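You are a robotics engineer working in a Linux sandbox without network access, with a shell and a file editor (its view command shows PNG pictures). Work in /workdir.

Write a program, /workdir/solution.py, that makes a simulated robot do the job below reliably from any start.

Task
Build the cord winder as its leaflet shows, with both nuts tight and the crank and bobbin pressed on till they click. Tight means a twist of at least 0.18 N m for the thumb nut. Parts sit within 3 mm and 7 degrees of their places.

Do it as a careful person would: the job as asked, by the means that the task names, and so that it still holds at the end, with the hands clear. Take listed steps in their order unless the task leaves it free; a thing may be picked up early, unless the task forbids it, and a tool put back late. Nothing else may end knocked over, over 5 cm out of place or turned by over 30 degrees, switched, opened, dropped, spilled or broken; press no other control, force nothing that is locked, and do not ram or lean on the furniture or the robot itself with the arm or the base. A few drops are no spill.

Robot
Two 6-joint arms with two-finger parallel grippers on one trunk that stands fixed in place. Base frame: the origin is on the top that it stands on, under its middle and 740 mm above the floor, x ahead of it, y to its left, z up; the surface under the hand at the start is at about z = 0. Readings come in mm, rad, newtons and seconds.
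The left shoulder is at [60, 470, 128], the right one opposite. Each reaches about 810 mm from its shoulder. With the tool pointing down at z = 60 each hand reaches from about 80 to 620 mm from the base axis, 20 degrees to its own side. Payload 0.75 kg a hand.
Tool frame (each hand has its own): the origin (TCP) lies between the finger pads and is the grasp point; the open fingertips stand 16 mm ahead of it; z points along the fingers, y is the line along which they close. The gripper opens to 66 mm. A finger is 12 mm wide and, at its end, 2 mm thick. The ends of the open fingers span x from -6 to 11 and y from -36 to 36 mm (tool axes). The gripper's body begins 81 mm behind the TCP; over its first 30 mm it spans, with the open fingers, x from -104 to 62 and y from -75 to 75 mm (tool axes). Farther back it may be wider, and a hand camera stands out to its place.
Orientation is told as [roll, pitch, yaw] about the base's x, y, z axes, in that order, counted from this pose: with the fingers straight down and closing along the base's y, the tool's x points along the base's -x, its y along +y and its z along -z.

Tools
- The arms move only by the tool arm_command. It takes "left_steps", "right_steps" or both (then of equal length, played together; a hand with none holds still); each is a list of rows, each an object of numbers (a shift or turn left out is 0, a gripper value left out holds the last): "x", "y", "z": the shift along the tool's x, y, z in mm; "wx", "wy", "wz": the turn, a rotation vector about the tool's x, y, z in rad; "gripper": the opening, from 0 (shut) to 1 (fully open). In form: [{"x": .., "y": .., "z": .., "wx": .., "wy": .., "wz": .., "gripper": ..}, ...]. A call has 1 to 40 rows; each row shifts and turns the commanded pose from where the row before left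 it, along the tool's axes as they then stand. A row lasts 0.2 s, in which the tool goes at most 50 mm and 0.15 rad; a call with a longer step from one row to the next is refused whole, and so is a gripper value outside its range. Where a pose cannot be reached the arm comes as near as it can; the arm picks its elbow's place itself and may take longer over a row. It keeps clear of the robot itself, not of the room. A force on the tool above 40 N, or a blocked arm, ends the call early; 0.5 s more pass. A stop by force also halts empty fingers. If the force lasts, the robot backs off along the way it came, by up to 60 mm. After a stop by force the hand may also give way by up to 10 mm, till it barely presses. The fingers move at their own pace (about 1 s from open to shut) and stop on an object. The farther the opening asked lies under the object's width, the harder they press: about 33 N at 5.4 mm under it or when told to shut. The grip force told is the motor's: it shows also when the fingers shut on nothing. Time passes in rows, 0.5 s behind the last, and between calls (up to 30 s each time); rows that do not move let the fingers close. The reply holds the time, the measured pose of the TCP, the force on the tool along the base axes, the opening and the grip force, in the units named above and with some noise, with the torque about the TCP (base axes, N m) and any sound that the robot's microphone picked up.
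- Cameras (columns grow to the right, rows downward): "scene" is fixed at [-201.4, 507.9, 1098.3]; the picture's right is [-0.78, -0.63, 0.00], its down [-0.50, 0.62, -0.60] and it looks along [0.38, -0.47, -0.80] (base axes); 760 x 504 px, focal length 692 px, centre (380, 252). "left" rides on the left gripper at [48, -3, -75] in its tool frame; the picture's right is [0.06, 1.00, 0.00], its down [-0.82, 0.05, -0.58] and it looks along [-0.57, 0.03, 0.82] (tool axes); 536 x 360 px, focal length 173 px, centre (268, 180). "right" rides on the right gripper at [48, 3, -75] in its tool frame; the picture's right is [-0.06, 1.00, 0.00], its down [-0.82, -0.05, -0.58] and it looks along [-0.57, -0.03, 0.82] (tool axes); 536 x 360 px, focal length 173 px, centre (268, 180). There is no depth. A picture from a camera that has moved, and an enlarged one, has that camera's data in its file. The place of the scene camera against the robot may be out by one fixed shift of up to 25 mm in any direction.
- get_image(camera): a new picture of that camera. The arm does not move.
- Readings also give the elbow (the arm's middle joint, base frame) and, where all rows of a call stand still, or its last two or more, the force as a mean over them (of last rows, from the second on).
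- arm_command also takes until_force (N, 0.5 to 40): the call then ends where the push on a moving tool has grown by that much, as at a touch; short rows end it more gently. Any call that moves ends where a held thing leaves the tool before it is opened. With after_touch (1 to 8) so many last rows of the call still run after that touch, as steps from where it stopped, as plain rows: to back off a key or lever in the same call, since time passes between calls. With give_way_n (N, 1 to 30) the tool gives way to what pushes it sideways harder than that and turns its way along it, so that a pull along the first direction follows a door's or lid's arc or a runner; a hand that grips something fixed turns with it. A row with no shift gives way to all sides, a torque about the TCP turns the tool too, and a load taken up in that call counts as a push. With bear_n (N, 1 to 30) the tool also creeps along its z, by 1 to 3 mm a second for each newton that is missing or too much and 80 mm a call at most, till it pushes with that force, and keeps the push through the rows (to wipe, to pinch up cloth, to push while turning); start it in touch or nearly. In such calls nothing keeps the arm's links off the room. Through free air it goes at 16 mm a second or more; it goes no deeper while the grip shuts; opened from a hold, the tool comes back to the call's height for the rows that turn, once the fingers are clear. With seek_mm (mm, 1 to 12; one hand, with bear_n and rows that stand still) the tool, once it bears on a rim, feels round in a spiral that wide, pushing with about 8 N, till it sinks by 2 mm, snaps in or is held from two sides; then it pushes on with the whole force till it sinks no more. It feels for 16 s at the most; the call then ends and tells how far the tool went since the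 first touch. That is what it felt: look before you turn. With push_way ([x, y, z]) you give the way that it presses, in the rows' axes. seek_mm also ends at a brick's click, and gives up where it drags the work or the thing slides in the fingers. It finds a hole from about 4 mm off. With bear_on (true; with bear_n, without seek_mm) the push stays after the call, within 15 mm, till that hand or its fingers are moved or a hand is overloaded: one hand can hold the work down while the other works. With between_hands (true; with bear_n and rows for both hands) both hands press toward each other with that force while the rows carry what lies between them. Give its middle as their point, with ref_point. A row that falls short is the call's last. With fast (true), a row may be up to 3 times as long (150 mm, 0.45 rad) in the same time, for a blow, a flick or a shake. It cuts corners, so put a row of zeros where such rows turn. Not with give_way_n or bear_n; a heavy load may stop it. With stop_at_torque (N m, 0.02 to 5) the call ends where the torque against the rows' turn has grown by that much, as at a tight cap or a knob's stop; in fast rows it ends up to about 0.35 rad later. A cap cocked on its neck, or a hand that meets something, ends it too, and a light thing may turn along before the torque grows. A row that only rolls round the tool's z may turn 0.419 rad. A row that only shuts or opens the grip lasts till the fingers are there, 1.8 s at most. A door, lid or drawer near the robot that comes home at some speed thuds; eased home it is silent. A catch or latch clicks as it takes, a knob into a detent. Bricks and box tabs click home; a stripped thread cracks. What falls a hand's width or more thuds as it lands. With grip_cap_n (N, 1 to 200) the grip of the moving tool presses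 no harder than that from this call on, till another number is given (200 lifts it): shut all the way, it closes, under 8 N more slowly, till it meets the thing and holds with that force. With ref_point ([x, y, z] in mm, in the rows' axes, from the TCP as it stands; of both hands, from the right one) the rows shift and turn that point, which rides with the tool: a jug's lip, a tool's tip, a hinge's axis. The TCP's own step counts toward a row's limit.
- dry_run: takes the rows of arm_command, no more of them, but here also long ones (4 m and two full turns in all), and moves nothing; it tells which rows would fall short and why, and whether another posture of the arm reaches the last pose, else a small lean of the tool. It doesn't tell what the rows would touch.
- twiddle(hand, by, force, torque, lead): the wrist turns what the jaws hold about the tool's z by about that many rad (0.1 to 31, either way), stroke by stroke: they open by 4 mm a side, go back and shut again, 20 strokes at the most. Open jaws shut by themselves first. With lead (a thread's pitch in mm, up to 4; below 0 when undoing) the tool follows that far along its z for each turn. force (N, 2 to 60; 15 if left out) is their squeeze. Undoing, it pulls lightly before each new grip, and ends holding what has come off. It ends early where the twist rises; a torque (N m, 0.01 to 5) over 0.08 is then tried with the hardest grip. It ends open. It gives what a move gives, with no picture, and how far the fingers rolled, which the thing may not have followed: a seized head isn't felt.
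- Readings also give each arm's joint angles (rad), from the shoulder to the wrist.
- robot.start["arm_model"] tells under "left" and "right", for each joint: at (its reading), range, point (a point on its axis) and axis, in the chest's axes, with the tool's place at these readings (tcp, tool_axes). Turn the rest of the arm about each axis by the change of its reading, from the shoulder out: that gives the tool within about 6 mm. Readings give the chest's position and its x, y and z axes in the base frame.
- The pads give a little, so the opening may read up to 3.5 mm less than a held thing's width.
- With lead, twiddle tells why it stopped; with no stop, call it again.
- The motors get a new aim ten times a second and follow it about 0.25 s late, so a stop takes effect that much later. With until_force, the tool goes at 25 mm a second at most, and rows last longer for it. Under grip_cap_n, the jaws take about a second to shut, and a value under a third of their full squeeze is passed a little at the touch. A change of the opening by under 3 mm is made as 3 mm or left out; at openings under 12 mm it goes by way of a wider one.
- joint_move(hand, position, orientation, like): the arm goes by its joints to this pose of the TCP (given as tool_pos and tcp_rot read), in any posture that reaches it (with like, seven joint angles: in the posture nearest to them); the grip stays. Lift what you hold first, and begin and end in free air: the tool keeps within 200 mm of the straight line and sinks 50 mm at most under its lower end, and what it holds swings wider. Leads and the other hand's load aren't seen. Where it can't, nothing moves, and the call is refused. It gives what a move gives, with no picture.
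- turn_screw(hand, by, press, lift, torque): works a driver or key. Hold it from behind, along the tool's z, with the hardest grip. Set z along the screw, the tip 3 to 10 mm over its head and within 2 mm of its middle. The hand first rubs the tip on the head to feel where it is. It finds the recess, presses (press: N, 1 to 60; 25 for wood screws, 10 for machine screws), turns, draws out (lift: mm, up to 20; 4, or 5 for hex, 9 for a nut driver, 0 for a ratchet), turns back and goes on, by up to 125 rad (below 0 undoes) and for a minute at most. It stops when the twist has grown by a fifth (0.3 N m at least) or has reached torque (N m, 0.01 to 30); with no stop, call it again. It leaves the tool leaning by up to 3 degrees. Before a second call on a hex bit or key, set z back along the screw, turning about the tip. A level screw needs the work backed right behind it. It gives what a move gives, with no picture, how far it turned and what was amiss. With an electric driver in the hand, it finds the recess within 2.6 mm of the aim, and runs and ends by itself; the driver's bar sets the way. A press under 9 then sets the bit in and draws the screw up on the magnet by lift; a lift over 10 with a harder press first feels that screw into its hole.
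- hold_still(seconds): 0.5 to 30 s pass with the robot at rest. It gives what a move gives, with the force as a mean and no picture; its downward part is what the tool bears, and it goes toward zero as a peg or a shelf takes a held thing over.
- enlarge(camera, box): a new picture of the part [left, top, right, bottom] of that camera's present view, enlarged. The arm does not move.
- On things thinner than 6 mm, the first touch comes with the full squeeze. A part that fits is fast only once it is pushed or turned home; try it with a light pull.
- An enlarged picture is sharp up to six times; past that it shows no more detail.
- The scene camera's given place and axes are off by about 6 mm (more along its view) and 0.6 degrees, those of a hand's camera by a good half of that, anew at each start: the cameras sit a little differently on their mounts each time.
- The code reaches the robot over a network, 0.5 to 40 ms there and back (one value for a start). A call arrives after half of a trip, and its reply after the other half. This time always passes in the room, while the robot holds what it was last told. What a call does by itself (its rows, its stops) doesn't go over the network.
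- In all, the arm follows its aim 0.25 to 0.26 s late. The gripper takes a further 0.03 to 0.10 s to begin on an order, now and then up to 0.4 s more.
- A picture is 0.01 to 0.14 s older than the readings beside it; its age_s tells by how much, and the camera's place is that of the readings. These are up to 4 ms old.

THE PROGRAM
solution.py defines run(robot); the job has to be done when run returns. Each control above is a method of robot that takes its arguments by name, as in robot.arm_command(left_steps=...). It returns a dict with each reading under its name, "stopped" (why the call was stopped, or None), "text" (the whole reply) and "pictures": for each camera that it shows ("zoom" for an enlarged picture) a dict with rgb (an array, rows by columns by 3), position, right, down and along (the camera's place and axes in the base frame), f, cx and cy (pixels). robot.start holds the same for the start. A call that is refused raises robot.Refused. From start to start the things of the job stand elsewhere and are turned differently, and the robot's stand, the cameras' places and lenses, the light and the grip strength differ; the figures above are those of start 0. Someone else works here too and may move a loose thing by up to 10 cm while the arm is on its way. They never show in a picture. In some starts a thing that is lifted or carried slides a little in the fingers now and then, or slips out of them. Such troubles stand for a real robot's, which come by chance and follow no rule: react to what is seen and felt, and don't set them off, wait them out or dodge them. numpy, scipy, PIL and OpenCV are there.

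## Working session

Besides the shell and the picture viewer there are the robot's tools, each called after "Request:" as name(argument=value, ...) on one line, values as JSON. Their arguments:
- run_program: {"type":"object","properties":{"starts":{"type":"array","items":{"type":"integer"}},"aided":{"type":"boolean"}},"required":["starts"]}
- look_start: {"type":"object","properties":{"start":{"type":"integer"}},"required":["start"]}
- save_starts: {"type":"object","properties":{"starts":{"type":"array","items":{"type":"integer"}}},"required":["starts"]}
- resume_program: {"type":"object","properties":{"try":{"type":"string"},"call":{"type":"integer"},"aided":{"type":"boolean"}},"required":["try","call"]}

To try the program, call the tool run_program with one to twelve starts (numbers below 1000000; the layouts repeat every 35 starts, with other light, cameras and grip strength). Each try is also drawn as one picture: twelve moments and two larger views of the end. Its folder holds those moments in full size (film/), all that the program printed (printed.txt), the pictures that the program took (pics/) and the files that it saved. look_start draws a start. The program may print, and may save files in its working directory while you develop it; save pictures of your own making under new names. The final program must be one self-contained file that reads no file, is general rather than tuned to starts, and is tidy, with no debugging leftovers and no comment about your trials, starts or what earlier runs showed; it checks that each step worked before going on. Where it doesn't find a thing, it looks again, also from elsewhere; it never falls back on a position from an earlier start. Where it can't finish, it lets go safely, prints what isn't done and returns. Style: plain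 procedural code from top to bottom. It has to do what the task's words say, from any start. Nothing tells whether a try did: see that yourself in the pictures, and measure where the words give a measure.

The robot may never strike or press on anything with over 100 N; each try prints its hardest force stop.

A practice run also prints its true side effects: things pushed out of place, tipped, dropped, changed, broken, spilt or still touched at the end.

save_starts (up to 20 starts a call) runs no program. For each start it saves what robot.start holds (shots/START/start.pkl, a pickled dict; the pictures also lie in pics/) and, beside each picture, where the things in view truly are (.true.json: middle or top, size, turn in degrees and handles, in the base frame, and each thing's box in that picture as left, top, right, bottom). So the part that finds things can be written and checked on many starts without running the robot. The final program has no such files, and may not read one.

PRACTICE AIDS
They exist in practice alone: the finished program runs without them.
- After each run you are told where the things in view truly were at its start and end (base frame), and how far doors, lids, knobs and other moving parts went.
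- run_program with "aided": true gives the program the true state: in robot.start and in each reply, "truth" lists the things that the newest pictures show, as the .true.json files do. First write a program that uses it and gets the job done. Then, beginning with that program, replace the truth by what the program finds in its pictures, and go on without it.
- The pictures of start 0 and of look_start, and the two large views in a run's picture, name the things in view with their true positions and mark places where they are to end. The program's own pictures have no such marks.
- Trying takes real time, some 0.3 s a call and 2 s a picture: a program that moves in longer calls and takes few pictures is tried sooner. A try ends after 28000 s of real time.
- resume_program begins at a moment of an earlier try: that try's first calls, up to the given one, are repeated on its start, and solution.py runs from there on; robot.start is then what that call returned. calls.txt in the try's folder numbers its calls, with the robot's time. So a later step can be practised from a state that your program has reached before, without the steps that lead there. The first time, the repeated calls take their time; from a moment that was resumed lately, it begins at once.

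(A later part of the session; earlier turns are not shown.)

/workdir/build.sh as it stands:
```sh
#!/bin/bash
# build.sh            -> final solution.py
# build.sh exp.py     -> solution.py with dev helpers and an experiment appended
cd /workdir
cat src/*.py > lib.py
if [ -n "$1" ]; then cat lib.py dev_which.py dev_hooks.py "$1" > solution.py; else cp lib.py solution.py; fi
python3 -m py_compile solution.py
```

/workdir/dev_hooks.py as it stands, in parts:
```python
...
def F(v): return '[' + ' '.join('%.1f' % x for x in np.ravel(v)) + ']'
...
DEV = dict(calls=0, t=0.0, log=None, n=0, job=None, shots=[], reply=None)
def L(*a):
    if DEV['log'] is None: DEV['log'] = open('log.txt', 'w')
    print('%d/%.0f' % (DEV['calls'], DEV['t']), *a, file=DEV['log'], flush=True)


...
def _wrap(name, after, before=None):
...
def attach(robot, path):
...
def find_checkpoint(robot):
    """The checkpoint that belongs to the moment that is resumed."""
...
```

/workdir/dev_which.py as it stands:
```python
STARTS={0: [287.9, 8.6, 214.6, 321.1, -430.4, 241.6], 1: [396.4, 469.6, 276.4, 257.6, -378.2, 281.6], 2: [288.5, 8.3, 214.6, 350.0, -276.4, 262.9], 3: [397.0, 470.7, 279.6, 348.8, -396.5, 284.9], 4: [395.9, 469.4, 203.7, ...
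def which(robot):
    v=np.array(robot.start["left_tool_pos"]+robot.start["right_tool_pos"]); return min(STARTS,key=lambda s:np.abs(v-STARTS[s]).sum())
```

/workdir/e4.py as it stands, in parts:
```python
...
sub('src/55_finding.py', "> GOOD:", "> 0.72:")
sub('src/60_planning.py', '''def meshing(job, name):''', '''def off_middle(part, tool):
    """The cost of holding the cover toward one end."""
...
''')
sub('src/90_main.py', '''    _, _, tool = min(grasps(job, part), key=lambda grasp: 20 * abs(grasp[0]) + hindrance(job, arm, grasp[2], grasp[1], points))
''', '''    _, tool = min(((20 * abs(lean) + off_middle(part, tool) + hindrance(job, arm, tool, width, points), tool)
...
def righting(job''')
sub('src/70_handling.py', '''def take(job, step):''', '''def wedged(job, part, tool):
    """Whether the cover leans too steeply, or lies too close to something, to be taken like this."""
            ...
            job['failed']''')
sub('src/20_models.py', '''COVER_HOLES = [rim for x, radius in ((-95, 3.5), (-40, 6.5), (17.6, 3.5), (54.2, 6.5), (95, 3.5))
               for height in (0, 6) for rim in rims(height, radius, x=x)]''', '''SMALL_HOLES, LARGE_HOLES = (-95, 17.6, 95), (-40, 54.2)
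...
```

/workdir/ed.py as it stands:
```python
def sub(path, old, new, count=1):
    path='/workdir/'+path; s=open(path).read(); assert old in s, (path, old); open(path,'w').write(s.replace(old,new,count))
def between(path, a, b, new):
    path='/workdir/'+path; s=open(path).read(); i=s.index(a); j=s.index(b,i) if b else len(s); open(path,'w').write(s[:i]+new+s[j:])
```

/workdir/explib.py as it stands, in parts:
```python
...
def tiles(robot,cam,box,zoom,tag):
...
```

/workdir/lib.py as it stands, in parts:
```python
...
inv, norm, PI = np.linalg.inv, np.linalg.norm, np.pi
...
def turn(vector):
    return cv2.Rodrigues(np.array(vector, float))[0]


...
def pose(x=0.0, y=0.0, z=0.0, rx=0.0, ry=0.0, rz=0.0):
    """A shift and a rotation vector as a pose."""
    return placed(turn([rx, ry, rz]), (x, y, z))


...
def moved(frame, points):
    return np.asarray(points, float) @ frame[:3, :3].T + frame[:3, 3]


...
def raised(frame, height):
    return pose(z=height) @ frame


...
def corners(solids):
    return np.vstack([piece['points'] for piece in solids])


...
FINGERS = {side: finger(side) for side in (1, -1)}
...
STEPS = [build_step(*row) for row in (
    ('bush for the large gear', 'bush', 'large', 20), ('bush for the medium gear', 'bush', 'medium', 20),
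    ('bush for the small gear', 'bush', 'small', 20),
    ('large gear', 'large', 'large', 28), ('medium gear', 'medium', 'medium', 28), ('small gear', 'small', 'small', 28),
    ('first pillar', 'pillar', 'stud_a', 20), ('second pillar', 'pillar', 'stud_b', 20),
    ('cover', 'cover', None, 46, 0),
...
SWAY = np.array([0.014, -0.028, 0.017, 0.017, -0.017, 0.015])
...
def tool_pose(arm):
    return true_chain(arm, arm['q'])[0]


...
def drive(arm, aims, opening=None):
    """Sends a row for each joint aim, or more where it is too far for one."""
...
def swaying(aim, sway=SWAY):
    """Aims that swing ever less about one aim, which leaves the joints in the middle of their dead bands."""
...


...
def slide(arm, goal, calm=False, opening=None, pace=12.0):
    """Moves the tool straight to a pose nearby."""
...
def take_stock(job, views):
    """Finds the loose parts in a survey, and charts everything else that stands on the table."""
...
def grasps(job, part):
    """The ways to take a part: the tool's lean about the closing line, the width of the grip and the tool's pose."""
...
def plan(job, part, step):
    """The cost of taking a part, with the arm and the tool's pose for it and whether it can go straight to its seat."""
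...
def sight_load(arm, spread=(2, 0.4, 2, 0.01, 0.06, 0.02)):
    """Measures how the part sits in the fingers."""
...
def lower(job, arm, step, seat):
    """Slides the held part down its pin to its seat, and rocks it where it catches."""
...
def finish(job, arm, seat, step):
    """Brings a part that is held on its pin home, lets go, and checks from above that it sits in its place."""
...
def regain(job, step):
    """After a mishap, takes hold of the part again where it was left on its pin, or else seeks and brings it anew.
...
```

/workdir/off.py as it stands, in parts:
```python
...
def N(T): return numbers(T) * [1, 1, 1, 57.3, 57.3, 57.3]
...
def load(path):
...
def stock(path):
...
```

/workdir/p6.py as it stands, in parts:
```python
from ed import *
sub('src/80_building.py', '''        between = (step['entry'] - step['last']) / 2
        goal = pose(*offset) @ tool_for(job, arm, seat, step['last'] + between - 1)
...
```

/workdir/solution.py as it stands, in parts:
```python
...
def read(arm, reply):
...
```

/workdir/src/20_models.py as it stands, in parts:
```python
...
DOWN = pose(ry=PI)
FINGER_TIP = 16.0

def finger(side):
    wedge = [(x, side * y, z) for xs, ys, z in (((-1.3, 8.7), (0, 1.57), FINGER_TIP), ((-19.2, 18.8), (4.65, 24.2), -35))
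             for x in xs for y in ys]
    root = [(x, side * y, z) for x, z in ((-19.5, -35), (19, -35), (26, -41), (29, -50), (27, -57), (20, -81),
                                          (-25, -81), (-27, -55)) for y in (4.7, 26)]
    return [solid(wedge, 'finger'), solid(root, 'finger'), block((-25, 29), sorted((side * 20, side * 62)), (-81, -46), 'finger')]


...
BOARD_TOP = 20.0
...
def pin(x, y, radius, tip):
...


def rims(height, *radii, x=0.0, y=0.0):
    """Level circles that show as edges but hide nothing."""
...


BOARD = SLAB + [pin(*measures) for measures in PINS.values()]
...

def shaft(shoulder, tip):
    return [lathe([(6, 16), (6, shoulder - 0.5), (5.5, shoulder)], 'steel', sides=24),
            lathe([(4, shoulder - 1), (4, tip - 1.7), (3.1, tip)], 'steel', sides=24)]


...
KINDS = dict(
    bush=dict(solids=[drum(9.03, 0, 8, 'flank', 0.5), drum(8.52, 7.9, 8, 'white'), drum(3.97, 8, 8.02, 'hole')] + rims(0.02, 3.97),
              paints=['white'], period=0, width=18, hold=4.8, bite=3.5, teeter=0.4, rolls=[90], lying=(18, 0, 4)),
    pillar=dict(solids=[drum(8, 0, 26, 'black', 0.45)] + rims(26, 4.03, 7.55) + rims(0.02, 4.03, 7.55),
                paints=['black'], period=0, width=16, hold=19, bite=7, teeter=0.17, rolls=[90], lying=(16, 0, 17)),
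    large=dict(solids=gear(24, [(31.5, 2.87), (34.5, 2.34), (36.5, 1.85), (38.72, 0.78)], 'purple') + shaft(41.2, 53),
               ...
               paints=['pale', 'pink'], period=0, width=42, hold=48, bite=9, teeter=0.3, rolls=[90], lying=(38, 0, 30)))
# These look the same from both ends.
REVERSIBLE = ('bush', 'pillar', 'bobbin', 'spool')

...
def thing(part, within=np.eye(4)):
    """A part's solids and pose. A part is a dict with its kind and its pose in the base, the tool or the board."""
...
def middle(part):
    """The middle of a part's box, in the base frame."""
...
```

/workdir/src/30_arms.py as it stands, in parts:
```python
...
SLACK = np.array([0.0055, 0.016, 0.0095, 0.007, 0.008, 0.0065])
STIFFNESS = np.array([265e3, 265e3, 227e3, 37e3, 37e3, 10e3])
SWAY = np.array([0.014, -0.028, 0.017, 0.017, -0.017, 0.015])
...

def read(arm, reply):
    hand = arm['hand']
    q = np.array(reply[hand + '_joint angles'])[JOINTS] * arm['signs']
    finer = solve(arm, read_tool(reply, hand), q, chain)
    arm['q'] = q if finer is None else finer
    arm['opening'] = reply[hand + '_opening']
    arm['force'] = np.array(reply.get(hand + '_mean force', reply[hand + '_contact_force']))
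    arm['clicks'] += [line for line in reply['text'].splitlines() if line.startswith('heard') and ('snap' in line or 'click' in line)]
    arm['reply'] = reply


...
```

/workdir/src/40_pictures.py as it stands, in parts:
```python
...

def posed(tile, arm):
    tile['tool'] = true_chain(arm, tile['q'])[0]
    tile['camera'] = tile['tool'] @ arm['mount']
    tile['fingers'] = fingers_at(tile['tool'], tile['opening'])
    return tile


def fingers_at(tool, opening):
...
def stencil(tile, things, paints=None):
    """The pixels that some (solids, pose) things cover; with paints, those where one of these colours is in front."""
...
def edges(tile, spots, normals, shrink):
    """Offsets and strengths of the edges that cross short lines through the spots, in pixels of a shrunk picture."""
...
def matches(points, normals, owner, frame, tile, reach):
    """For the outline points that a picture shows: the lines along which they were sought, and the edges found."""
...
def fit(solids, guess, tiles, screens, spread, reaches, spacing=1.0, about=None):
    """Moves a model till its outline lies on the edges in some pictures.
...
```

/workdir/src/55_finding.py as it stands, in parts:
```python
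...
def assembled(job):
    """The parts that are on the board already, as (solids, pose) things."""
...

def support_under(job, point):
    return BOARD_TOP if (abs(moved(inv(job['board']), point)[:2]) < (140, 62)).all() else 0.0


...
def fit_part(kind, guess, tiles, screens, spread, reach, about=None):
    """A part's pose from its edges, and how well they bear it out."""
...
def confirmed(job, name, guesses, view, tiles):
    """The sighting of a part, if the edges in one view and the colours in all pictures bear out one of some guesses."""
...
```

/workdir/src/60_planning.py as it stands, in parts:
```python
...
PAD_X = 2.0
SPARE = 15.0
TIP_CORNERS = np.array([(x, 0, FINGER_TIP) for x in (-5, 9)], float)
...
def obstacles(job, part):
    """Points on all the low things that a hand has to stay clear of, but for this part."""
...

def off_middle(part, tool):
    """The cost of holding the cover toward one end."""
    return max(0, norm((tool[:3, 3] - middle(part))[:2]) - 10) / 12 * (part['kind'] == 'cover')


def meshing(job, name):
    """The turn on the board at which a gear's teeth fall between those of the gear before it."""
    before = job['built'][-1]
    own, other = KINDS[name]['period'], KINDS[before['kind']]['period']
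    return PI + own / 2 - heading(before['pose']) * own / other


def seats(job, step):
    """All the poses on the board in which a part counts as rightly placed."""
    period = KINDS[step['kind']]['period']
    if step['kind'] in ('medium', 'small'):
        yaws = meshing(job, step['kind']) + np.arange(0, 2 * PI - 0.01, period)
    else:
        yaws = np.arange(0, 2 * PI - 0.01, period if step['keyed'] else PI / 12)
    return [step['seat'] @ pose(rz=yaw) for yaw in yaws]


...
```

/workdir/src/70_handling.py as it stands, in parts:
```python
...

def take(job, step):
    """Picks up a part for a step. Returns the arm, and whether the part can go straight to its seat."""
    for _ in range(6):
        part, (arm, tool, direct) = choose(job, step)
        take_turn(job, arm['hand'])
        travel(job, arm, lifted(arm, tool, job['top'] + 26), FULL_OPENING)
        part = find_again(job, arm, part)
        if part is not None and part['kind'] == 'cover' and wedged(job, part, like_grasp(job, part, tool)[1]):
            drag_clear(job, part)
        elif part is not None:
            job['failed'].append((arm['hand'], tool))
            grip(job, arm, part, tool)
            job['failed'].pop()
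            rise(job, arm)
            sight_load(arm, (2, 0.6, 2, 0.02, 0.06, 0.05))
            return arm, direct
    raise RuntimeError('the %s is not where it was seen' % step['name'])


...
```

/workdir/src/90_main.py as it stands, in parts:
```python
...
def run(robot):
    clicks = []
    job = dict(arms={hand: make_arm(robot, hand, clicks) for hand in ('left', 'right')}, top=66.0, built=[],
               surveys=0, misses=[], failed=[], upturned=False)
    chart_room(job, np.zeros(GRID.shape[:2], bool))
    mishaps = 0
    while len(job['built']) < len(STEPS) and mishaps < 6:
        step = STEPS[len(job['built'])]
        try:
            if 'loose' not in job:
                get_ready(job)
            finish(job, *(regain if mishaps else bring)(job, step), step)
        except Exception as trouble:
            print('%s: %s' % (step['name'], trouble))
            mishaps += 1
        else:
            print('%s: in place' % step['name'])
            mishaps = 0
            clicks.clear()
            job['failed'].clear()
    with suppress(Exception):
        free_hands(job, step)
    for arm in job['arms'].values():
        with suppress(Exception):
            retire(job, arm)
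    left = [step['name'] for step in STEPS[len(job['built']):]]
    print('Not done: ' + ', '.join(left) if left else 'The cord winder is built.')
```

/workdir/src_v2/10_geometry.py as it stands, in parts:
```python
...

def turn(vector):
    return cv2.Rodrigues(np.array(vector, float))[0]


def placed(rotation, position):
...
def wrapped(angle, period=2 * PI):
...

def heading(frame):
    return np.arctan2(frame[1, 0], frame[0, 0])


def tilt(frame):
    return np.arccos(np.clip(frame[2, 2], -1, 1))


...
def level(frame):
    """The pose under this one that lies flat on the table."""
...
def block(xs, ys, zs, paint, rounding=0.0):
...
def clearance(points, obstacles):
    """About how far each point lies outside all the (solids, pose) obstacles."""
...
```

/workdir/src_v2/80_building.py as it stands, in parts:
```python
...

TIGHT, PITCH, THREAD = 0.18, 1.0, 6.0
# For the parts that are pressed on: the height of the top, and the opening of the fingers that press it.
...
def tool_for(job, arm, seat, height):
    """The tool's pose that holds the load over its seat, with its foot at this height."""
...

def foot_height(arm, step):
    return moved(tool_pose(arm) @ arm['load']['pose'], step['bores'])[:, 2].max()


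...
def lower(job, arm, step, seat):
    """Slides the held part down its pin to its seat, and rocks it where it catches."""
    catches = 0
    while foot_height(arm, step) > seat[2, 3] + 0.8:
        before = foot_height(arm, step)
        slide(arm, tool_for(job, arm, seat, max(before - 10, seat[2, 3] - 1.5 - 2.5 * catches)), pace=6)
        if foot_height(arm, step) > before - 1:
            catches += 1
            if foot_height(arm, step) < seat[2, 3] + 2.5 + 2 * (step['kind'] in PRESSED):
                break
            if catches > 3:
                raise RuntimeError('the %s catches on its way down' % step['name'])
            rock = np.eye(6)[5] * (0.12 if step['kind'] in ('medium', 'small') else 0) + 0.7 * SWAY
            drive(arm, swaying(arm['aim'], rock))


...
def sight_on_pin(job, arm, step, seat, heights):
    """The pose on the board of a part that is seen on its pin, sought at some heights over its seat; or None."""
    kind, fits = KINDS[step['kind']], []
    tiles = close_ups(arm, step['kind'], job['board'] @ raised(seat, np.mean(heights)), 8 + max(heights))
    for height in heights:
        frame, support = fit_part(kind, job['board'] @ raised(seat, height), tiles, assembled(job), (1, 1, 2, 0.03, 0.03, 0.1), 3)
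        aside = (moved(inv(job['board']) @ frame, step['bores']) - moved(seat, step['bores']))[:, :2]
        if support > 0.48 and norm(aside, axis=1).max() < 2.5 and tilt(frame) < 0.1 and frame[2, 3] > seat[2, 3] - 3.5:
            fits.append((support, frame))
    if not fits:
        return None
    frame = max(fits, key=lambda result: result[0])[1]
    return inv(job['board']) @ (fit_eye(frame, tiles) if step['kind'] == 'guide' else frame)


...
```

```bash
cd /workdir && python3 - <<'E'
from ed import *
between('src/60_planning.py','def off_middle(part, tool):','def meshing','''def poor_hold(part, tool):
    """The cost of holding the cover toward one end, or with fingertips that barely get down its edges."""
    tips = moved(inv(part['pose']) @ tool, TIP_CORNERS)
    return (max(0, abs(tips[:, 0].mean()) - 10) / 12 + 8 * max(0, tips[:, 2].min() - 1.5)) * (part['kind'] == 'cover')


''')
sub('src/60_planning.py','off_middle(','poor_hold(')
sub('src/90_main.py','off_middle(','poor_hold(')
sub('src/90_main.py','mishaps < 6','mishaps < 8')
sub('src/70_handling.py','''def take(job, step):''','''def draw_out(job, arm):
    """Slides the held cover out from under any gear that it reaches under, which it would else lift off its pin."""
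    frame = inv(job['board']) @ tool_pose(arm) @ arm['load']['pose']
    rim = moved(frame, [(x, y, 6) for x in range(-109, 110, 2) for y in (-20, 0, 20)])
    rim = rim[rim[:, 2] < BOARD_TOP + 11, :2]
    depth = max(corners(KINDS[part['kind']]['solids'])[:, 0].max() - norm(rim - part['pose'][:2, 3], axis=1).min(initial=99)
                for part in job['built'] if part['kind'] in GEARS)
    if depth > -2:
        slide(arm, pose(*job['board'][:3, 1] * np.sign(frame[1, 3]) * (1.5 * depth + 8)) @ raised(tool_pose(arm), 2), pace=6)


def take(job, step):''')
sub('src/70_handling.py','''            job['failed'].pop()
''','''            job['failed'].pop()
            if part['kind'] == 'cover':
                draw_out(job, arm)
''')
sub('src/20_models.py','''# These look the same from both ends.
''','''GEARS = ('large', 'medium', 'small')
# These look the same from both ends.
''')
sub('src/80_building.py','''            if catches > 3:
                raise RuntimeError('the %s catches on its way down' % step['name'])
            rock = np.eye(6)[5] * (0.12 if step['kind'] in ('medium', 'small') else 0) + 0.7 * SWAY
            drive(arm, swaying(arm['aim'], rock))
''','''            if catches > 4:
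                raise RuntimeError('the %s catches on its way down' % step['name'])
            if step['kind'] == 'cover':
                aside = pose(*turn((0, 0, catches * PI / 2)) @ (2.5, 0, 0))
                slide(arm, aside @ tool_for(job, arm, seat, foot_height(arm, step) - 2.5))
            drive(arm, swaying(arm['aim'], np.eye(6)[5] * 0.12 * (step['kind'] in GEARS[1:]) + 0.7 * SWAY))
''')
sub('src/60_planning.py',"step['kind'] in ('medium', 'small')","step['kind'] in GEARS[1:]")
E
grep -n "off_middle" src/*.py *.py | grep -v "^lib\|^solution"; sed -n '/^def go_on/,$p' dev_hooks.py; grep -n "" runs/044_start7/calls.txt | grep -E " 189[0-2]\.[0-9] s" | head; grep -n "" runs/044_start4/calls.txt | grep -E " 155[12]\.[0-9] s"
```

```text
e4.py:4:sub('src/60_planning.py', '''def meshing(job, name):''', '''def off_middle(part, tool):
e4.py:15:''', '''    picks = [(hindrance(job, arm, tool, width, points, care) + aversion * abs(lean) + off_middle(part, tool)
e4.py:20:''', '''    _, tool = min(((20 * abs(lean) + off_middle(part, tool) + hindrance(job, arm, tool, width, points), tool)
def go_on(robot, mishap=0, steps=1, **state):
    """Runs the main loop from a checkpoint."""
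    path = find_checkpoint(robot)
    job, D = attach(robot, path); L('from', path); job.update(state); DEV['limit'] = robot.start['t'] + 1500
    until = min(15, len(job['built']) + steps)
    while len(job['built']) < until and mishap < 6:
        step = STEPS[len(job['built'])]
        try: finish(job, *(regain if mishap else bring)(job, step), step)
        except Exception as e: L('mishap', repr(e)); mishap += 1
        else: mishap = 0; CLICKS.clear()
1381:1381 1890.2 s arm_command
1382:1382 1891.5 s arm_command
1383:1383 1892.5 s hold_still
1103:1103 1552.3 s arm_command
```

```bash
cd /workdir && cat > exp.py <<'E'

_wrap('draw_out', lambda r, dt, job, arm: L('  drawn out', F(tool_pose(arm)[:3, 3] - DEV['s'])), lambda job, arm: tool_pose(arm)[:3, 3])
def run(robot):
    job, D = attach(robot, find_checkpoint(robot)); DEV['limit'] = robot.start['t'] + 2500
    step, rng = STEPS[8], np.random.default_rng(1)
    arm, seat = regain(job, step)
    arm['load']['on_pin'] = True
    for k in range(9 if robot.start['t'] < 1600 else 1):
        try:
            lower(job, arm, step, seat); L('SEATED')
            a = rng.uniform(0, 7); side = pose(2.5 * np.cos(a), 2.5 * np.sin(a))
            slide(arm, side @ tool_for(job, arm, seat, 49)); slide(arm, side @ tool_for(job, arm, seat, 59), pace=6)
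            slide(arm, inv(side) @ tool_for(job, arm, seat, 59)); slide(arm, inv(side) @ tool_for(job, arm, seat, 56.5))
            sight_load(arm)
        except Exception as e:
            L('mishap', repr(e)); arm, seat = regain(job, step); arm['load']['on_pin'] = True
    finish(job, arm, seat, step)
E
./build.sh exp.py
```

```text
(no output)
```

Request:
resume_program(try="044_start4", call=1103, aided=true)

```text
start 4: the program ran to its end; ended at 1744 s after 177 calls; force stops 0; side effects: none; picture: runs/045_start4/film.png
truly, at the start (base frame, mm): winder base middle [283.0, -52.0, 33.0], turned -93.0 degrees; white bush middle [257.0, -227.0, 4.0], turned -64.0 degrees; white bush middle [303.0, -284.0, 4.0], turned 52.0 degrees; white bush middle [174.0, -231.0, 4.0], turned 2.0 degrees; large gear middle [136.0, 140.0, 27.0], turned 147.0 degrees; medium gear middle [159.0, 15.0, 9.0], turned -102.0 degrees; small gear middle [303.0, 171.0, 28.0], turned 155.0 degrees; black pillar middle [236.0, -357.0, 13.0], turned -103.0 degrees; black pillar middle [210.0, -257.0, 13.0], turned -42.0 degrees; gear cover middle [445.0, -98.0, 15.0], turned -86.0 degrees; cord spool middle [469.0, -328.0, 25.0], turned -1.0 degrees; cord guide middle [444.0, 59.0, 28.0], turned -93.0 degrees; thumb nut middle [172.0, -190.0, 7.0], turned -114.0 degrees; thumb nut middle [403.0, -268.0, 7.0], turned -4.0 degrees; crank middle [375.0, 184.0, 10.0], turned 82.0 degrees; empty bobbin middle [66.0, -306.0, 15.0], turned -34.0 degrees
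truly, at the end (base frame, mm): winder base middle [282.0, -52.0, 33.0], turned -93.0 degrees; large gear middle [285.0, 11.0, 55.0], turned 55.0 degrees; medium gear middle [282.0, -46.0, 37.0], turned -39.0 degrees; small gear middle [280.0, -83.0, 56.0], turned -133.0 degrees; black pillar middle [289.0, 66.0, 33.0], turned -131.0 degrees; black pillar middle [277.0, -124.0, 33.0], turned -138.0 degrees; gear cover middle [283.0, -28.0, 49.0], turned -94.0 degrees; cord guide middle [444.0, 59.0, 28.0], turned -93.0 degrees; thumb nut middle [172.0, -190.0, 7.0], turned -114.0 degrees; thumb nut middle [403.0, -268.0, 7.0], turned -4.0 degrees; crank middle [375.0, 184.0, 10.0], turned 82.0 degrees; empty bobbin middle [66.0, -306.0, 15.0], turned -34.0 degrees; pink peg bar middle [286.0, 374.0, 13.0], turned -92.0 degrees; pink peg bar middle [236.0, 378.0, 13.0], turned -87.0 degrees; yellow peg bar middle [336.0, 378.0, 13.0], turned 91.0 degrees; cover rest middle [445.0, -101.0, 6.0], turned -86.0 degrees
```

```bash
cd /workdir; grep -E "lowered|mishap|on_pin|DONE" runs/045_start4/log.txt | cut -c1-120
```

```text
1129/1576  on_pin [-0.3 0.9 8.6 -1.8 -5.1 0.6] sup 0.80 d [0.9 0.2 -3.3 -5.0 2.1 0.6]
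1153/1612 mishap RuntimeError('the cover catches on its way down')
1179/1638  on_pin [-0.3 0.4 0.1 0.3 -0.2 -0.1] sup 0.81 d [0.5 0.2 -11.8 -0.2 -0.3 -0.1]
1188/1650   lowered to 0.0 calls 0 force [0.5 0.4 3.9]
1198/1660   lowered to 0.3 calls 2 force [-2.4 -5.9 -1.9]
1207/1669   lowered to -0.0 calls 1 force [-1.2 -3.1 -1.4]
1216/1677   lowered to 0.4 calls 1 force [-0.5 -2.9 -1.3]
1225/1686   lowered to 0.4 calls 1 force [3.6 6.2 2.5]
1235/1696   lowered to 2.1 calls 2 force [0.3 2.0 2.6]
1246/1707   lowered to 0.2 calls 3 force [0.8 0.5 0.4]
1256/1717   lowered to -0.1 calls 2 force [1.6 1.3 1.2]
1272/1737   lowered to 0.6 calls 8 force [-3.4 -6.4 4.8]
1280/1744  on_pin [-0.4 -1.1 -0.1 0.1 -0.2 -0.3] sup 0.80 d [-1.0 0.4 -0.1 -0.2 -0.1 -0.3]
1280/1744 DONE cover cpu 7
```

Request:
resume_program(try="044_start7", call=1382, aided=true)

```text
start 7: the program ran to its end; ended at 2099 s after 181 calls; force stops 0; side effects: none; picture: runs/046_start7/film.png
truly, at the start (base frame, mm): winder base middle [267.0, -66.0, 33.0], turned -96.0 degrees; white bush middle [117.0, -179.0, 4.0], turned -39.0 degrees; white bush middle [402.0, -285.0, 4.0], turned -39.0 degrees; white bush middle [324.0, -267.0, 4.0], turned 168.0 degrees; large gear middle [134.0, 187.0, 27.0], turned -52.0 degrees; medium gear middle [412.0, 56.0, 9.0], turned 28.0 degrees; small gear middle [352.0, 177.0, 28.0], turned 123.0 degrees; black pillar middle [152.0, -95.0, 13.0], turned -83.0 degrees; black pillar middle [316.0, -379.0, 13.0], turned 120.0 degrees; gear cover middle [405.0, -113.0, 15.0], turned -86.0 degrees; cord spool middle [113.0, -304.0, 25.0], turned 17.0 degrees; cord guide middle [409.0, 167.0, 28.0], turned 88.0 degrees; thumb nut middle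 [178.0, -256.0, 7.0], turned 173.0 degrees; thumb nut middle [224.0, -448.0, 7.0], turned 9.0 degrees; crank middle [290.0, 263.0, 10.0], turned 44.0 degrees; empty bobbin middle [368.0, -348.0, 15.0], turned 92.0 degrees
truly, at the end (base frame, mm): winder base middle [266.0, -65.0, 33.0], turned -96.0 degrees; large gear middle [272.0, -2.0, 55.0], turned -123.0 degrees; medium gear middle [267.0, -60.0, 37.0], turned -73.0 degrees; small gear middle [263.0, -96.0, 56.0], turned -21.0 degrees; black pillar middle [259.0, -136.0, 33.0], turned 38.0 degrees; gear cover middle [268.0, -43.0, 49.0], turned -96.0 degrees; cord spool middle [113.0, -304.0, 25.0], turned 17.0 degrees; cord guide middle [409.0, 167.0, 28.0], turned 88.0 degrees; thumb nut middle [178.0, -256.0, 7.0], turned 173.0 degrees; thumb nut middle [224.0, -448.0, 7.0], turned 9.0 degrees; crank middle [290.0, 263.0, 10.0], turned 44.0 degrees; empty bobbin middle [368.0, -348.0, 15.0], turned 92.0 degrees; winder leaflet middle [568.0, -118.0, 133.0], turned -87.0 degrees; art brush middle [613.0, -491.0, 125.0], turned 25.0 degrees; art brush middle [623.0, -499.0, 126.0], turned 28.0 degrees; art brush middle [617.0, -526.0, 126.0], turned -52.0 degrees
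```

```bash
cd /workdir; grep -E "lowered|mishap|on_pin|DONE|drawn|choose|shut" runs/046_start7/log.txt | cut -c1-120; sed -n '/on_pin/,/mishap/p' runs/045_start4/log.txt | head -8 | cut -c1-140
```

```text
1409/1917  on_pin None sup 0.22 d [-1.0 0.2 -0.4 -1.4 0.6 -0.3]
1458/1964 choose cover [332.5 -5.6 22.8] score 1.64 left lean -0 direct 1s
1474/2016   shut to 39.2 force 32.8
1475/2017   drawn out [10.9 0.1 1.9]
1540/2075   lowered to 0.3 calls 1 force [4.4 -11.8 2.3]
1555/2092   lowered to 0.7 calls 7 force [1.5 -4.7 3.3]
1563/2099  on_pin [0.3 -0.9 0.4 0.2 0.0 -0.3] sup 0.81 d [-0.9 -0.2 0.4 0.0 -0.3 -0.3]
1563/2099 DONE cover cpu 80
1129/1576  on_pin [-0.3 0.9 8.6 -1.8 -5.1 0.6] sup 0.80 d [0.9 0.2 -3.3 -5.0 2.1 0.6]
1136/1584   poise miss 0.02 calls 1
1138/1586   dip left -2.8 calls 2 force [-5.6 -10.1 -0.8] off [0.7 0.2
1139/1588   shut to 39.2 force 31.6
1153/1612 !! lower the cover catches on its way down
1153/1612 mishap RuntimeError('the cover catches on its way down')
1179/1638  on_pin [-0.3 0.4 0.1 0.3 -0.2 -0.1] sup 0.81 d [0.5 0.2 -11.8 -0.2 -0.3 -0.1]
1186/1647   poise miss 0.71 calls 1
```

```bash
cd /workdir && rm -rf src_v3 && cp -r src src_v3 && ./build.sh && python3 -m pyflakes solution.py 2>&1 | head; awk 'length>125{c++} END{print c, "lines >125"}' solution.py; awk 'length>125{print FILENAME":"FNR": "length}' src/*.py | tr '\n' ' '; python3 - <<'E'
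import ast,re
s=open('/workdir/solution.py').read(); t=ast.parse(s)
names=[n.name for n in t.body if isinstance(n,ast.FunctionDef)]
for n in t.body:
    if isinstance(n,ast.Assign):
        for x in ast.walk(n.targets[0]):
            if isinstance(x,ast.Name): names.append(x.id)
print('\nunused',[n for n in names if len(re.findall(r'\b%s\b'%n,s))<2])
print('no doc',[n.name for n in t.body if isinstance(n,ast.FunctionDef) and not ast.get_docstring(n)])
E
grep -n "#" solution.py | grep -v "# ------" | cut -c1-150
```

```text
python3.13: No module named pyflakes
26 lines >125
src/20_models.py:14: 130 src/20_models.py:40: 134 src/20_models.py:64: 131 src/20_models.py:69: 129 src/20_models.py:70: 140 src/20_models.py:71: 138 src/20_models.py:73: 127 src/20_models.py:83: 133 src/30_arms.py:128: 134 src/40_pictures.py:230: 132 src/40_pictures.py:231: 130 src/55_finding.py:6: 130 src/55_finding.py:109: 126 src/55_finding.py:148: 132 src/55_finding.py:155: 130 src/55_finding.py:165: 137 src/60_planning.py:21: 137 src/60_planning.py:48: 139 src/60_planning.py:141: 126 src/60_planning.py:175: 129 src/70_handling.py:45: 127 src/70_handling.py:87: 129 src/70_handling.py:104: 137 src/70_handling.py:123: 127 src/80_building.py:204: 127 src/80_building.py:222: 130 
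unused ['run']
no doc ['turn', 'placed', 'moved', 'wrapped', 'heading', 'tilt', 'raised', 'drum', 'block', 'corners', 'finger', 'pin', 'shaft', 'tallness', 'camera_pose', 'read_tool', 'tool_pose', 'read', 'set_fingers', 'posed', 'fingers_at', 'sample', 'grown', 'support_under', 'centroid', 'standing', 'holding', 'foot_height', 'run']
132:# Each pin: x, y, radius and the height of its tip, in the frame of the board.
170:# Each kind of part, standing on its own origin with its bore along z:
171:#   paints: the colours that it is found by;  period: the turn about z after which it looks the same, 0 if round;
172:#   width, hold, bite: where the fingers close on it, and how far their tips reach past that height;
173:#   rolls: the turns about x at which it can also lie;  lying: the width, and x and z of the point to take it by then;
174:#   teeter: a tilt from which it surely drops back on its foot.
202:# These look the same from both ends.
249:# Half the dead band that friction gives each joint.
609:# Hue and its tolerance in degrees, and the least and most saturation, all against the grey of the table.
646:        # Bright metal mirrors the lamps: what is burnt out counts too, where it borders on brass.
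826:# A wall may stand this far to the side of an arm's base.
935:# How far ahead a survey runs, how far its stations are shifted inward, and how far inward the camera faces.
1071:# Heights and rolls at which the cover is sought: on its rest, on the table, on the board, or leaning on something.
1302:    # Leaflets, walls and the robot are wide, and have less colour than the flat things that lie about.
1318:# These are screwed or pressed on, for which the hand has to point straight down.
1362:        # Off its middle, the cover is taken so that its longer end lies in the camera's view.
1722:# For the parts that are pressed on: the height of the top, and the opening of the fingers that press it.
```

```bash
cd /workdir && awk 'length>120{print substr(FILENAME,5,2)":"FNR":"$0}' src/*.py
```

```text
20:10:    wedge = [(x, side * y, z) for xs, ys, z in (((-1.3, 8.7), (0, 1.57), FINGER_TIP), ((-19.2, 18.8), (4.65, 24.2), -35))
20:14:    return [solid(wedge, 'finger'), solid(root, 'finger'), block((-25, 29), sorted((side * 20, side * 62)), (-81, -46), 'finger')]
20:40:COVER_HOLES = [rim for x in SMALL_HOLES + LARGE_HOLES for height in (0, 6) for rim in rims(height, 3.5 + 3 * (x in LARGE_HOLES), x=x)]
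20:64:    bush=dict(solids=[drum(9.03, 0, 8, 'flank', 0.5), drum(8.52, 7.9, 8, 'white'), drum(3.97, 8, 8.02, 'hole')] + rims(0.02, 3.97),
20:69:               paints=['purple'], period=2 * PI / 24, width=18, hold=13.5, bite=3.8, teeter=0.7, rolls=[128], lying=(12, 0, 28)),
20:70:    medium=dict(solids=gear(14, [(16.4, 2.13), (19.9, 2.21), (21.7, 1.79), (23.7, 0.8)], 'yellow') + rims(17, 3.97, 8.5) + rims(0.02, 3.97),
20:71:                paints=['yellow'], period=2 * PI / 14, width=18, hold=13.5, bite=3.8, teeter=0.8, rolls=[180, 90, 148], lying=(46, 0, 4)),
20:73:               paints=['teal'], period=2 * PI / 10, width=18, hold=13.5, bite=3.8, teeter=0.25, rolls=[106], lying=(8, 0, 37)),
20:76:    nut=dict(solids=[drum(12.85, 3.6, 13, 'brass', 0.6), drum(8, 0, 4.5, 'brass')] + rims(13, 4.03) + rims(0.02, 4.03, 7.6),
20:83:               paints=['red', 'pale'], period=2 * PI, width=22, hold=7, bite=5, teeter=0.3, rolls=[90, -90], lying=(16.5, 38.1, 25)),
30:19:    return placed(Rotation.from_euler('xyz', reply[hand + '_tcp_rot']).as_matrix() @ DOWN[:3, :3], reply[hand + '_tool_pos'])
30:128:    arm['clicks'] += [line for line in reply['text'].splitlines() if line.startswith('heard') and ('snap' in line or 'click' in line)]
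40:99:        tile.update(colour=colour, strength=norm(colour, axis=2), light=light - table, glare=light - level, hidden=hidden,
40:113:        mask = (abs(wrapped(tile['hue'] - hue, 360)) < tolerance) & (tile['strength'] > least) & (tile['strength'] < most)
40:200:    return dict(tile=tile, points=points[shown], owner=owner[shown], across=across, f=tile['f'] / shrink, span=span / shrink,
40:230:        outlines = {key: outline(solids, frame, tile['camera'], screens + tile['fingers'], spacing) for key, tile in places.items()}
40:231:        found = [match for match in (matches(*outlines[tile['camera'].tobytes()], frame, tile, reach) for tile in tiles) if match]
40:262:    inner, outer = (tuple(2 * round((size + extra) / CELL / 2) + 1 for size in (length, width)) for extra in (0, 2 * rim))
50:17:        frame, support, _ = fit(wedges, pose(*shift), views, [], [6, 6, 6, 0.005, 0.005, 0.005], (8, 5, 3, 1.5, 0.8), 2.0)
55:6:COVER_POSES = [(12, 0), (0, 0), (20, 0)] + [(height, side * roll) for height, roll in ((10, 0.5), (32, 0.5), (50, 0.9), (15, 0.9))
55:41:    return stencil(tile, [(kind['solids'], frame)], kind['paints'] + ['flank'] * int(tilt(frame) > 0.5)) * ~tile['taken']
55:109:    return norm(frame[:3, 3] - tiles[0]['camera'][:3, 3]) < 0.8 * tiles[0]['f'] and np.percentile(np.r_[support, 0], 25) > 0.4
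55:124:            frame, support = fit_part(kind, turned, tiles, screens, (5, 5, 1.5, leeway, leeway, 0.15), reach, pose(*centre))
55:138:    return [dict(kind=name, pose=frame, score=support + colours, support=support)] * int(support > 0.45 and colours > 0.25)
55:143:    shown = np.max([sample(np.float32(~tinted(tile)['hidden']), pixels(tile, points)[None])[0] for tile in view], axis=0)
55:148:    """The sighting of the cover near a rough pose, from the two best views: first by its long edges, then by its holes and ends."""
55:155:        strips = [fit(solids[:1], guess @ pose(y=y), tiles, [], (0.1, 8, 2, 0.05, 0.02, 0.1), (8, 4, 2), 2.5) for y in (0, -8, 8)]
55:165:            for seen in confirmed(job, 'cover', [frame if tilt(frame) > 0.1 else raised(level(frame), frame[2, 3])], views[0], views[0])]
55:208:        if all(clearance(middle(a)[None], [thing(b)])[0] > 9 for other in kept for a, b in ((part, other), (other, part))):
60:15:    things = [(BOARD[1:], job['board'])] + assembled(job) + [thing(other) for other in job['loose'] if other is not part]
60:21:                       + [moved(frame, corners(solids) * (share, share, 1)) for solids, frame in assembled(job) for share in (0.5, 0.7)])
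60:48:    """Where a part can be held: the width, the point in the part's frame, the fingertips' reach past it, and the hand's yaws and leans."""
60:76:                tool = pose(rz=yaw) @ DOWN @ pose(ry=lean) @ pose(x=-PAD_X * (part['kind'] != 'nut'), z=bite - FINGER_TIP)
60:141:                if abs(lean) == 0.6 and tool[:3, 2] @ part['pose'][:3, 2] < -0.2 for arm in job['arms'].values()], default=50)
60:175:    return sum(hand == arm['hand'] and norm(gap(tool, other) / (30, 30, 30, 0.6, 0.6, 0.6)) < 1 for hand, other in job['failed'])
70:8:    sections = [np.clip(points, (x - 45, -99, -99), (x + 45, 99, 99)) for x in ((-66, 0, 66) if name == 'cover' else (5,))]
70:45:            if norm(middle(seen) - middle(part)) < 9 and (seen['pose'][:3, axes] * part['pose'][:3, axes]).sum(0).min() > 0.97:
70:87:        frame, support = max((fit_part(KINDS[load['kind']], pivot @ pose(ry=swing) @ inv(pivot) @ tool @ load['pose'], tiles, [],
70:104:        frame, support = max((frame, support), fit_resting(job, part['kind'], [part['pose']], tiles, 7, 3), key=lambda result: result[1])
70:118:    arm['load'] = dict(part, pose=pose(y=(inv(tool) @ part['pose'] - held)[1, 3]) @ held, opening=arm['opening'], lay=part)
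70:123:    room, failed = clearance(obstacles(job, part), fingers_at(tool, KINDS['cover']['width'] + SPARE)).min(), len(job['failed'])
70:128:    """Hooks a corner of the shut fingers into a large hole of the cover, and draws it away from the middle of the board."""
70:154:    depth = max(corners(KINDS[part['kind']]['solids'])[:, 0].max() - norm(rim - part['pose'][:2, 3], axis=1).min(initial=99)
70:157:        slide(arm, pose(*job['board'][:3, 1] * np.sign(frame[1, 3]) * (1.5 * depth + 8)) @ raised(tool_pose(arm), 2), pace=6)
80:8:OFFSETS = [(0, 0), (0, 0), (0, 0)] + [(0.9 * np.cos(a), 0.9 * np.sin(a)) for a in np.arange(6) * 2.1 + np.arange(6) // 3]
80:70:    """The pose that holds the load over its seat, clear of the work, or so far back from there; None if out of reach."""
80:152:    """Opens the fingers round a nut on its stud, rolls the wrist to an angle, and takes a new grip, true to its middle."""
80:175:    nut = dict(kind='nut', on_pin=True, pose=raised(level(tool_pose(arm) @ arm['load']['pose']), step['seat'][2, 3] + rest))
80:204:        goal = pose(*moved(job['board'] @ seat, (0, 0, top + 2)), rz=heading(goal) + PI) @ DOWN @ pose(x=-PAD_X, z=-FINGER_TIP)
80:222:        frame, support = fit_part(kind, job['board'] @ raised(seat, height), tiles, assembled(job), (1, 1, 2, 0.03, 0.03, 0.1), 3)
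```

```bash
cd /workdir && cat > e5.py <<'E'
import glob
from ed import *
def W(tag, marks):
    """line number -> list of (text before which to break, indent)"""
    path = glob.glob('/workdir/src/%s_*.py' % tag)[0]; L = open(path).read().split('\n')
    for n, how in marks.items():
        line = L[n - 1]
        if isinstance(how, str): L[n - 1] = how; continue
        at, indent = how; i = line.rindex(at)
        L[n - 1] = line[:i].rstrip() + '\n' + ' ' * indent + line[i:]
    open(path, 'w').write('\n'.join(L))
W('20', {10: """    sections = ((-1.3, 8.7), (0, 1.57), FINGER_TIP), ((-19.2, 18.8), (4.65, 24.2), -35)
    wedge = [(x, side * y, z) for xs, ys, z in sections for x in xs for y in ys]""", 11: '@@',
         14: ('block((-25', 12), 40: ('for rim in rims', 15), 64: ('+ rims(0.02', 14), 69: ('rolls=', 15), 70: ('+ rims(17', 16),
         71: ('rolls=', 16), 73: ('rolls=', 15), 76: ('+ rims(13', 13), 83: ('rolls=', 15)})
W('30', {19: """    rotation = Rotation.from_euler('xyz', reply[hand + '_tcp_rot']).as_matrix()
    return placed(rotation @ DOWN[:3, :3], reply[hand + '_tool_pos'])""", 128: ("if line.startswith", 22)})
W('40', {99: "        tile.update(colour=colour, strength=norm(colour, axis=2), light=light - table, hidden=hidden,",
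         113: """        strength = tile['strength']
        mask = (abs(wrapped(tile['hue'] - hue, 360)) < tolerance) & (strength > least) & (strength < most)""",
         200: "    return dict(tile=tile, points=points[shown], owner=owner[shown], across=across, f=tile['f'] / shrink,",
         201: """                span=span / shrink, where=where, strength=strength,
                start=((spots[shown] - tile['centre']) * across).sum(1) / shrink)""",
         230: ('for key, tile', 20),
         231: """        found = [matches(*outlines[tile['camera'].tobytes()], frame, tile, reach) for tile in tiles]
        found = [match for match in found if match]""",
         262: ('for extra in', 20)})
W('50', {17: "        frame, support, _ = fit(wedges, pose(*shift), views, [], [6] * 3 + [0.005] * 3, (8, 5, 3, 1.5, 0.8), 2.0)"})
W('55', {6: """COVER_POSES = [(12, 0), (0, 0), (20, 0), (10, 0.5), (10, -0.5), (32, 0.5), (32, -0.5), (50, 0.9), (50, -0.9),
               (15, 0.9), (15, -0.9), (45, 0), (68, 0)]""", 7: '@@',
         41: """    paints = kind['paints'] + ['flank'] * int(tilt(frame) > 0.5)
    return stencil(tile, [(kind['solids'], frame)], paints) * ~tile['taken']""",
         109: """    sharp = norm(frame[:3, 3] - tiles[0]['camera'][:3, 3]) < 0.8 * tiles[0]['f']
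    return sharp and np.percentile(np.r_[support, 0], 25) > 0.4""",
         124: """            spread = 5, 5, 1.5, leeway, leeway, 0.15
            frame, support = fit_part(kind, turned, tiles, screens, spread, reach, pose(*centre))""",
         138: """    sighting = dict(kind=name, pose=frame, score=support + colours, support=support)
    return [sighting] if support > 0.45 and colours > 0.25 else []""",
         143: ('for tile in view', 20),
         148: '    """The sighting of the cover near a rough pose: first by its long edges, then by its holes and ends."""',
         155: ('for y in (0', 18),
         163: """    if not fits:
        return []
    _, frame = max(fits, key=lambda result: result[0])""", 164: '@@',
         165: """    frame = frame if tilt(frame) > 0.1 else raised(level(frame), frame[2, 3])
    return confirmed(job, 'cover', [frame], views[0], views[0])""",
         208: ('for other in kept', 15)})
W('60', {15: """    things = [(BOARD[1:], job['board'])] + assembled(job)
    things += [thing(other) for other in job['loose'] if other is not part]""",
         21: ('for solids, frame in assembled', 26),
         48: '''    """The holds that a part offers.

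    Each is a width, a point in the part's frame, the fingertips' reach past that, and the hand's yaws and leans.
    """''',
         76: """                tool = pose(rz=yaw) @ DOWN @ pose(ry=lean)
                tool = tool @ pose(x=-PAD_X * (part['kind'] != 'nut'), z=bite - FINGER_TIP)""",
         141: ('for arm in', 16), 175: ('for hand, other', 15)})
W('70', {8: """    middles = (-66, 0, 66) if name == 'cover' else (5,)
    sections = [np.clip(points, (x - 45, -99, -99), (x + 45, 99, 99)) for x in middles]""",
         45: """            aligned = (seen['pose'][:3, axes] * part['pose'][:3, axes]).sum(0).min() > 0.97
            if aligned and norm(middle(seen) - middle(part)) < 9:""",
         87: """        guesses = [pivot @ pose(ry=swing) @ inv(pivot) @ tool @ load['pose'] for swing in swings]
        frame, support = max((fit_part(KINDS[load['kind']], guess, tiles, [], np.array(spread) * reach / 2.5, reach, pivot)
                              for guess in guesses), key=lambda result: result[1])""", 88: '@@', 89: '@@',
         104: ('key=lambda', 29),
         118: """    centred = pose(y=(inv(tool) @ part['pose'] - held)[1, 3]) @ held
    arm['load'] = dict(part, pose=centred, opening=arm['opening'], lay=part)""",
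         123: """    room = clearance(obstacles(job, part), fingers_at(tool, KINDS['cover']['width'] + SPARE)).min()
    failed = len(job['failed'])""",
         128: '    """Hooks a corner of the shut fingers into a large hole of the cover, and draws it away from the gears."""',
         154: """    depth = max(corners(KINDS[part['kind']]['solids'])[:, 0].max()
                - norm(rim - part['pose'][:2, 3], axis=1).min(initial=99)""",
         157: """        away = job['board'][:3, 1] * np.sign(frame[1, 3]) * (1.5 * depth + 8)
        slide(arm, pose(*away) @ raised(tool_pose(arm), 2), pace=6)"""})
W('80', {8: """# How far beside its pin a part is aimed at each attempt.
OFFSETS = [(0, 0)] * 3 + [(0.9 * np.cos(a), 0.9 * np.sin(a)) for a in np.arange(6) * 2.1 + np.arange(6) // 3]""",
         70: '    """The pose that holds the load clear over its seat, or so far back from there; None if out of reach."""',
         152: '    """Opens the fingers round a nut on its stud, rolls the wrist to an angle, and grips it by its middle again."""',
         175: ('pose=raised', 15),
         204: """        goal = pose(*moved(job['board'] @ seat, (0, 0, top + 2)), rz=heading(goal) + PI)
        goal = goal @ DOWN @ pose(x=-PAD_X, z=-FINGER_TIP)""",
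         222: """        guess = job['board'] @ raised(seat, height)
        frame, support = fit_part(kind, guess, tiles, assembled(job), (1, 1, 2, 0.03, 0.03, 0.1), 3)"""})
for p in glob.glob('/workdir/src/*.py'):
    s = open(p).read(); open(p, 'w').write(s.replace('\n@@', ''))
sub('src/70_handling.py', """        frame, support = max((fit_part(KINDS[load['kind']], guess, tiles, [], np.array(spread) * reach / 2.5, reach, pivot)
""", """        leeway = np.array(spread) * reach / 2.5
        frame, support = max((fit_part(KINDS[load['kind']], guess, tiles, [], leeway, reach, pivot)
""")
def doc(path, head, text): sub(path, head + '\n', head + '\n    """%s"""\n' % text)
doc('src/10_geometry.py', 'def turn(vector):', 'A rotation vector as a matrix.')
doc('src/10_geometry.py', 'def heading(frame):', "The direction of a pose's x axis, seen from above.")
doc('src/10_geometry.py', 'def tilt(frame):', "The angle between a pose's z axis and the upright.")
doc('src/20_models.py', 'def finger(side):', 'The solids of one finger, shut, in the frame of the tool.')
doc('src/20_models.py', 'def shaft(shoulder, tip):', "A gear's stepped steel shaft.")
doc('src/30_arms.py', 'def read(arm, reply):', "Takes an arm's state from a reply. The tool's pose tells the joint angles more finely than they are read.")
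doc('src/40_pictures.py', 'def posed(tile, arm):', 'Adds to a picture where the tool, the camera and the fingers truly were.')
doc('src/55_finding.py', 'def support_under(job, point):', 'The height of the board or the table under a point.')
doc('src/80_building.py', 'def foot_height(arm, step):', "The height of the held part's underside at its highest bore.")
doc('src/90_main.py', 'def run(robot):', 'Builds the parts in one by one. A step that goes wrong is taken up again, a few times at most.')
sub('src/30_arms.py', 'STIFFNESS = ', '# N mm for each rad that a joint is forced off its aim.\nSTIFFNESS = ')
sub('src/30_arms.py', 'SWAY = ', '# A swing that takes every joint across its dead band.\nSWAY = ')
sub('src/40_pictures.py', 'WIDE = ', '# The boxes that together show what a hand camera sees past its fingers.\nWIDE = ')
sub('src/40_pictures.py', 'CELL = ', '# The grid of all top views.\nCELL = ')
sub('src/60_planning.py', 'PAD_X = ', "# Where along the tool's x a part is held, and how much wider than it the fingers open.\nPAD_X = ")
sub('src/80_building.py', 'TIGHT, PITCH', "# The least twist of a tight nut in N m, and its thread's pitch and the length that engages.\nTIGHT, PITCH")
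E
grep -n "glare" src/*.py | cut -c1-100; sed -n 161,166p src/55_finding.py | cut -c1-80; python3 e5.py && ./build.sh && awk 'length>120' solution.py | wc -l && diff -r src_v3 src | grep '^[<>]' | grep -A3 -B3 "if not fits" | cut -c1-150
```

```text
src/40_pictures.py:99:        tile.update(colour=colour, strength=norm(colour, axis=2), light=light 
        if max([0] + [support for support, _ in fits]) > 0.72:
            break
    best = [frame for _, frame in sorted(fits, key=lambda result: -result[0])[:1
    return [seen for frame in best
            for seen in confirmed(job, 'cover', [frame if tilt(frame) > 0.1 else

0
<     best = [frame for _, frame in sorted(fits, key=lambda result: -result[0])[:1]]
<     return [seen for frame in best
<             for seen in confirmed(job, 'cover', [frame if tilt(frame) > 0.1 else raised(level(frame), frame[2, 3])], views[0], views[0])]
>     if not fits:
>         return []
>     _, frame = max(fits, key=lambda result: result[0])
>     frame = frame if tilt(frame) > 0.1 else raised(level(frame), frame[2, 3])
```

```bash
cd /workdir && python3 - <<'E'
import glob,types,numpy as np
def mod(d):
    m=types.ModuleType('m'); exec(''.join(open(p).read() for p in sorted(glob.glob(d+'/*.py'))),m.__dict__); return m
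a,b=mod('src_v3'),mod('src')
print(a.COVER_POSES==b.COVER_POSES, a.OFFSETS==b.OFFSETS, all(np.array_equal(x['points'],y['points']) for s in (1,-1) for x,y in zip(a.FINGERS[s],b.FINGERS[s])), all(np.array_equal(a.corners(a.KINDS[k]['solids']),b.corners(b.KINDS[k]['solids'])) for k in a.KINDS))
from off import *
for p in ['runs/041_start9/stock_131.pkl','runs/044_start16/stock_131.pkl']:
    job,views=stock(p); job['misses']=[]; take_stock(job,views)
    print(' '.join('%s%.2f'%(x['kind'],x['score']) for x in job['loose']))
    job['built']=[dict(kind=s['kind'],pose=s['seat']) for s in STEPS[:8]]
    part=[x for x in job['loose'] if x['kind']=='cover'][0]
    cost,(arm,tool,direct)=plan(job,part,STEPS[8]); print('%.1f'%cost,arm['hand'],direct,F(N(inv(tool)@part['pose'])))
E
cat full.py; ./build.sh full.py
```

```text
True True True True
bobbin1.68 spool1.62 cover1.62 crank1.60 large1.60 pillar1.56 nut1.56 nut1.55 guide1.51 small1.45 bush1.41 bush1.39 medium1.38 pillar1.38 bush1.34
10.2 right True [2.0 0.0 12.0 180.0 0.0 -0.2]
crank1.66 nut1.62 bobbin1.62 small1.62 cover1.61 large1.59 spool1.58 medium1.55 nut1.54 pillar1.52 guide1.51 bush1.50 bush1.39 pillar1.38 bush1.31
8.7 right True [0.5 -0.0 13.2 -0.1 160.1 0.6]


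def run(robot):
    main_run(Counted(robot))
```

```bash
cd /workdir && grep -m1 "choose cover" runs/044_start16/log.txt; python3 - <<'E'
from off import *
for p in ['runs/041_start9/stock_131.pkl','runs/044_start16/stock_131.pkl']:
    job,views=stock(p)
    part=[x for x in job['loose'] if x['kind']=='cover'][0]
    print([(round(l,2),round(float(poor_hold(part,t)),2)) for l,w,t in grasps(job,part)][:28:2])
E
```

```text
691/957 choose cover [408.8 -76.8 14.2] score 1.62 right lean 11 direct 0s
[(-0.5, 0.0), (-0.35, 0.0), (-0.2, 0.0), (0, 0.0), (0.2, 0.0), (0.35, 0.0), (0.5, 0.0), (-0.5, 5.55), (-0.2, 5.72), (0.2, 5.95), (0.5, 6.11), (-0.35, 3.97), (0, 4.17), (0.35, 4.37)]
[(-0.5, 0.0), (-0.35, 0.0), (-0.2, 0.0), (0, 0.0), (0.2, 0.0), (0.35, 0.0), (0.5, 0.0), (-0.5, 5.55), (-0.2, 5.72), (0.2, 5.95), (0.5, 6.11), (-0.35, 3.97), (0, 4.17), (0.35, 4.37)]
```

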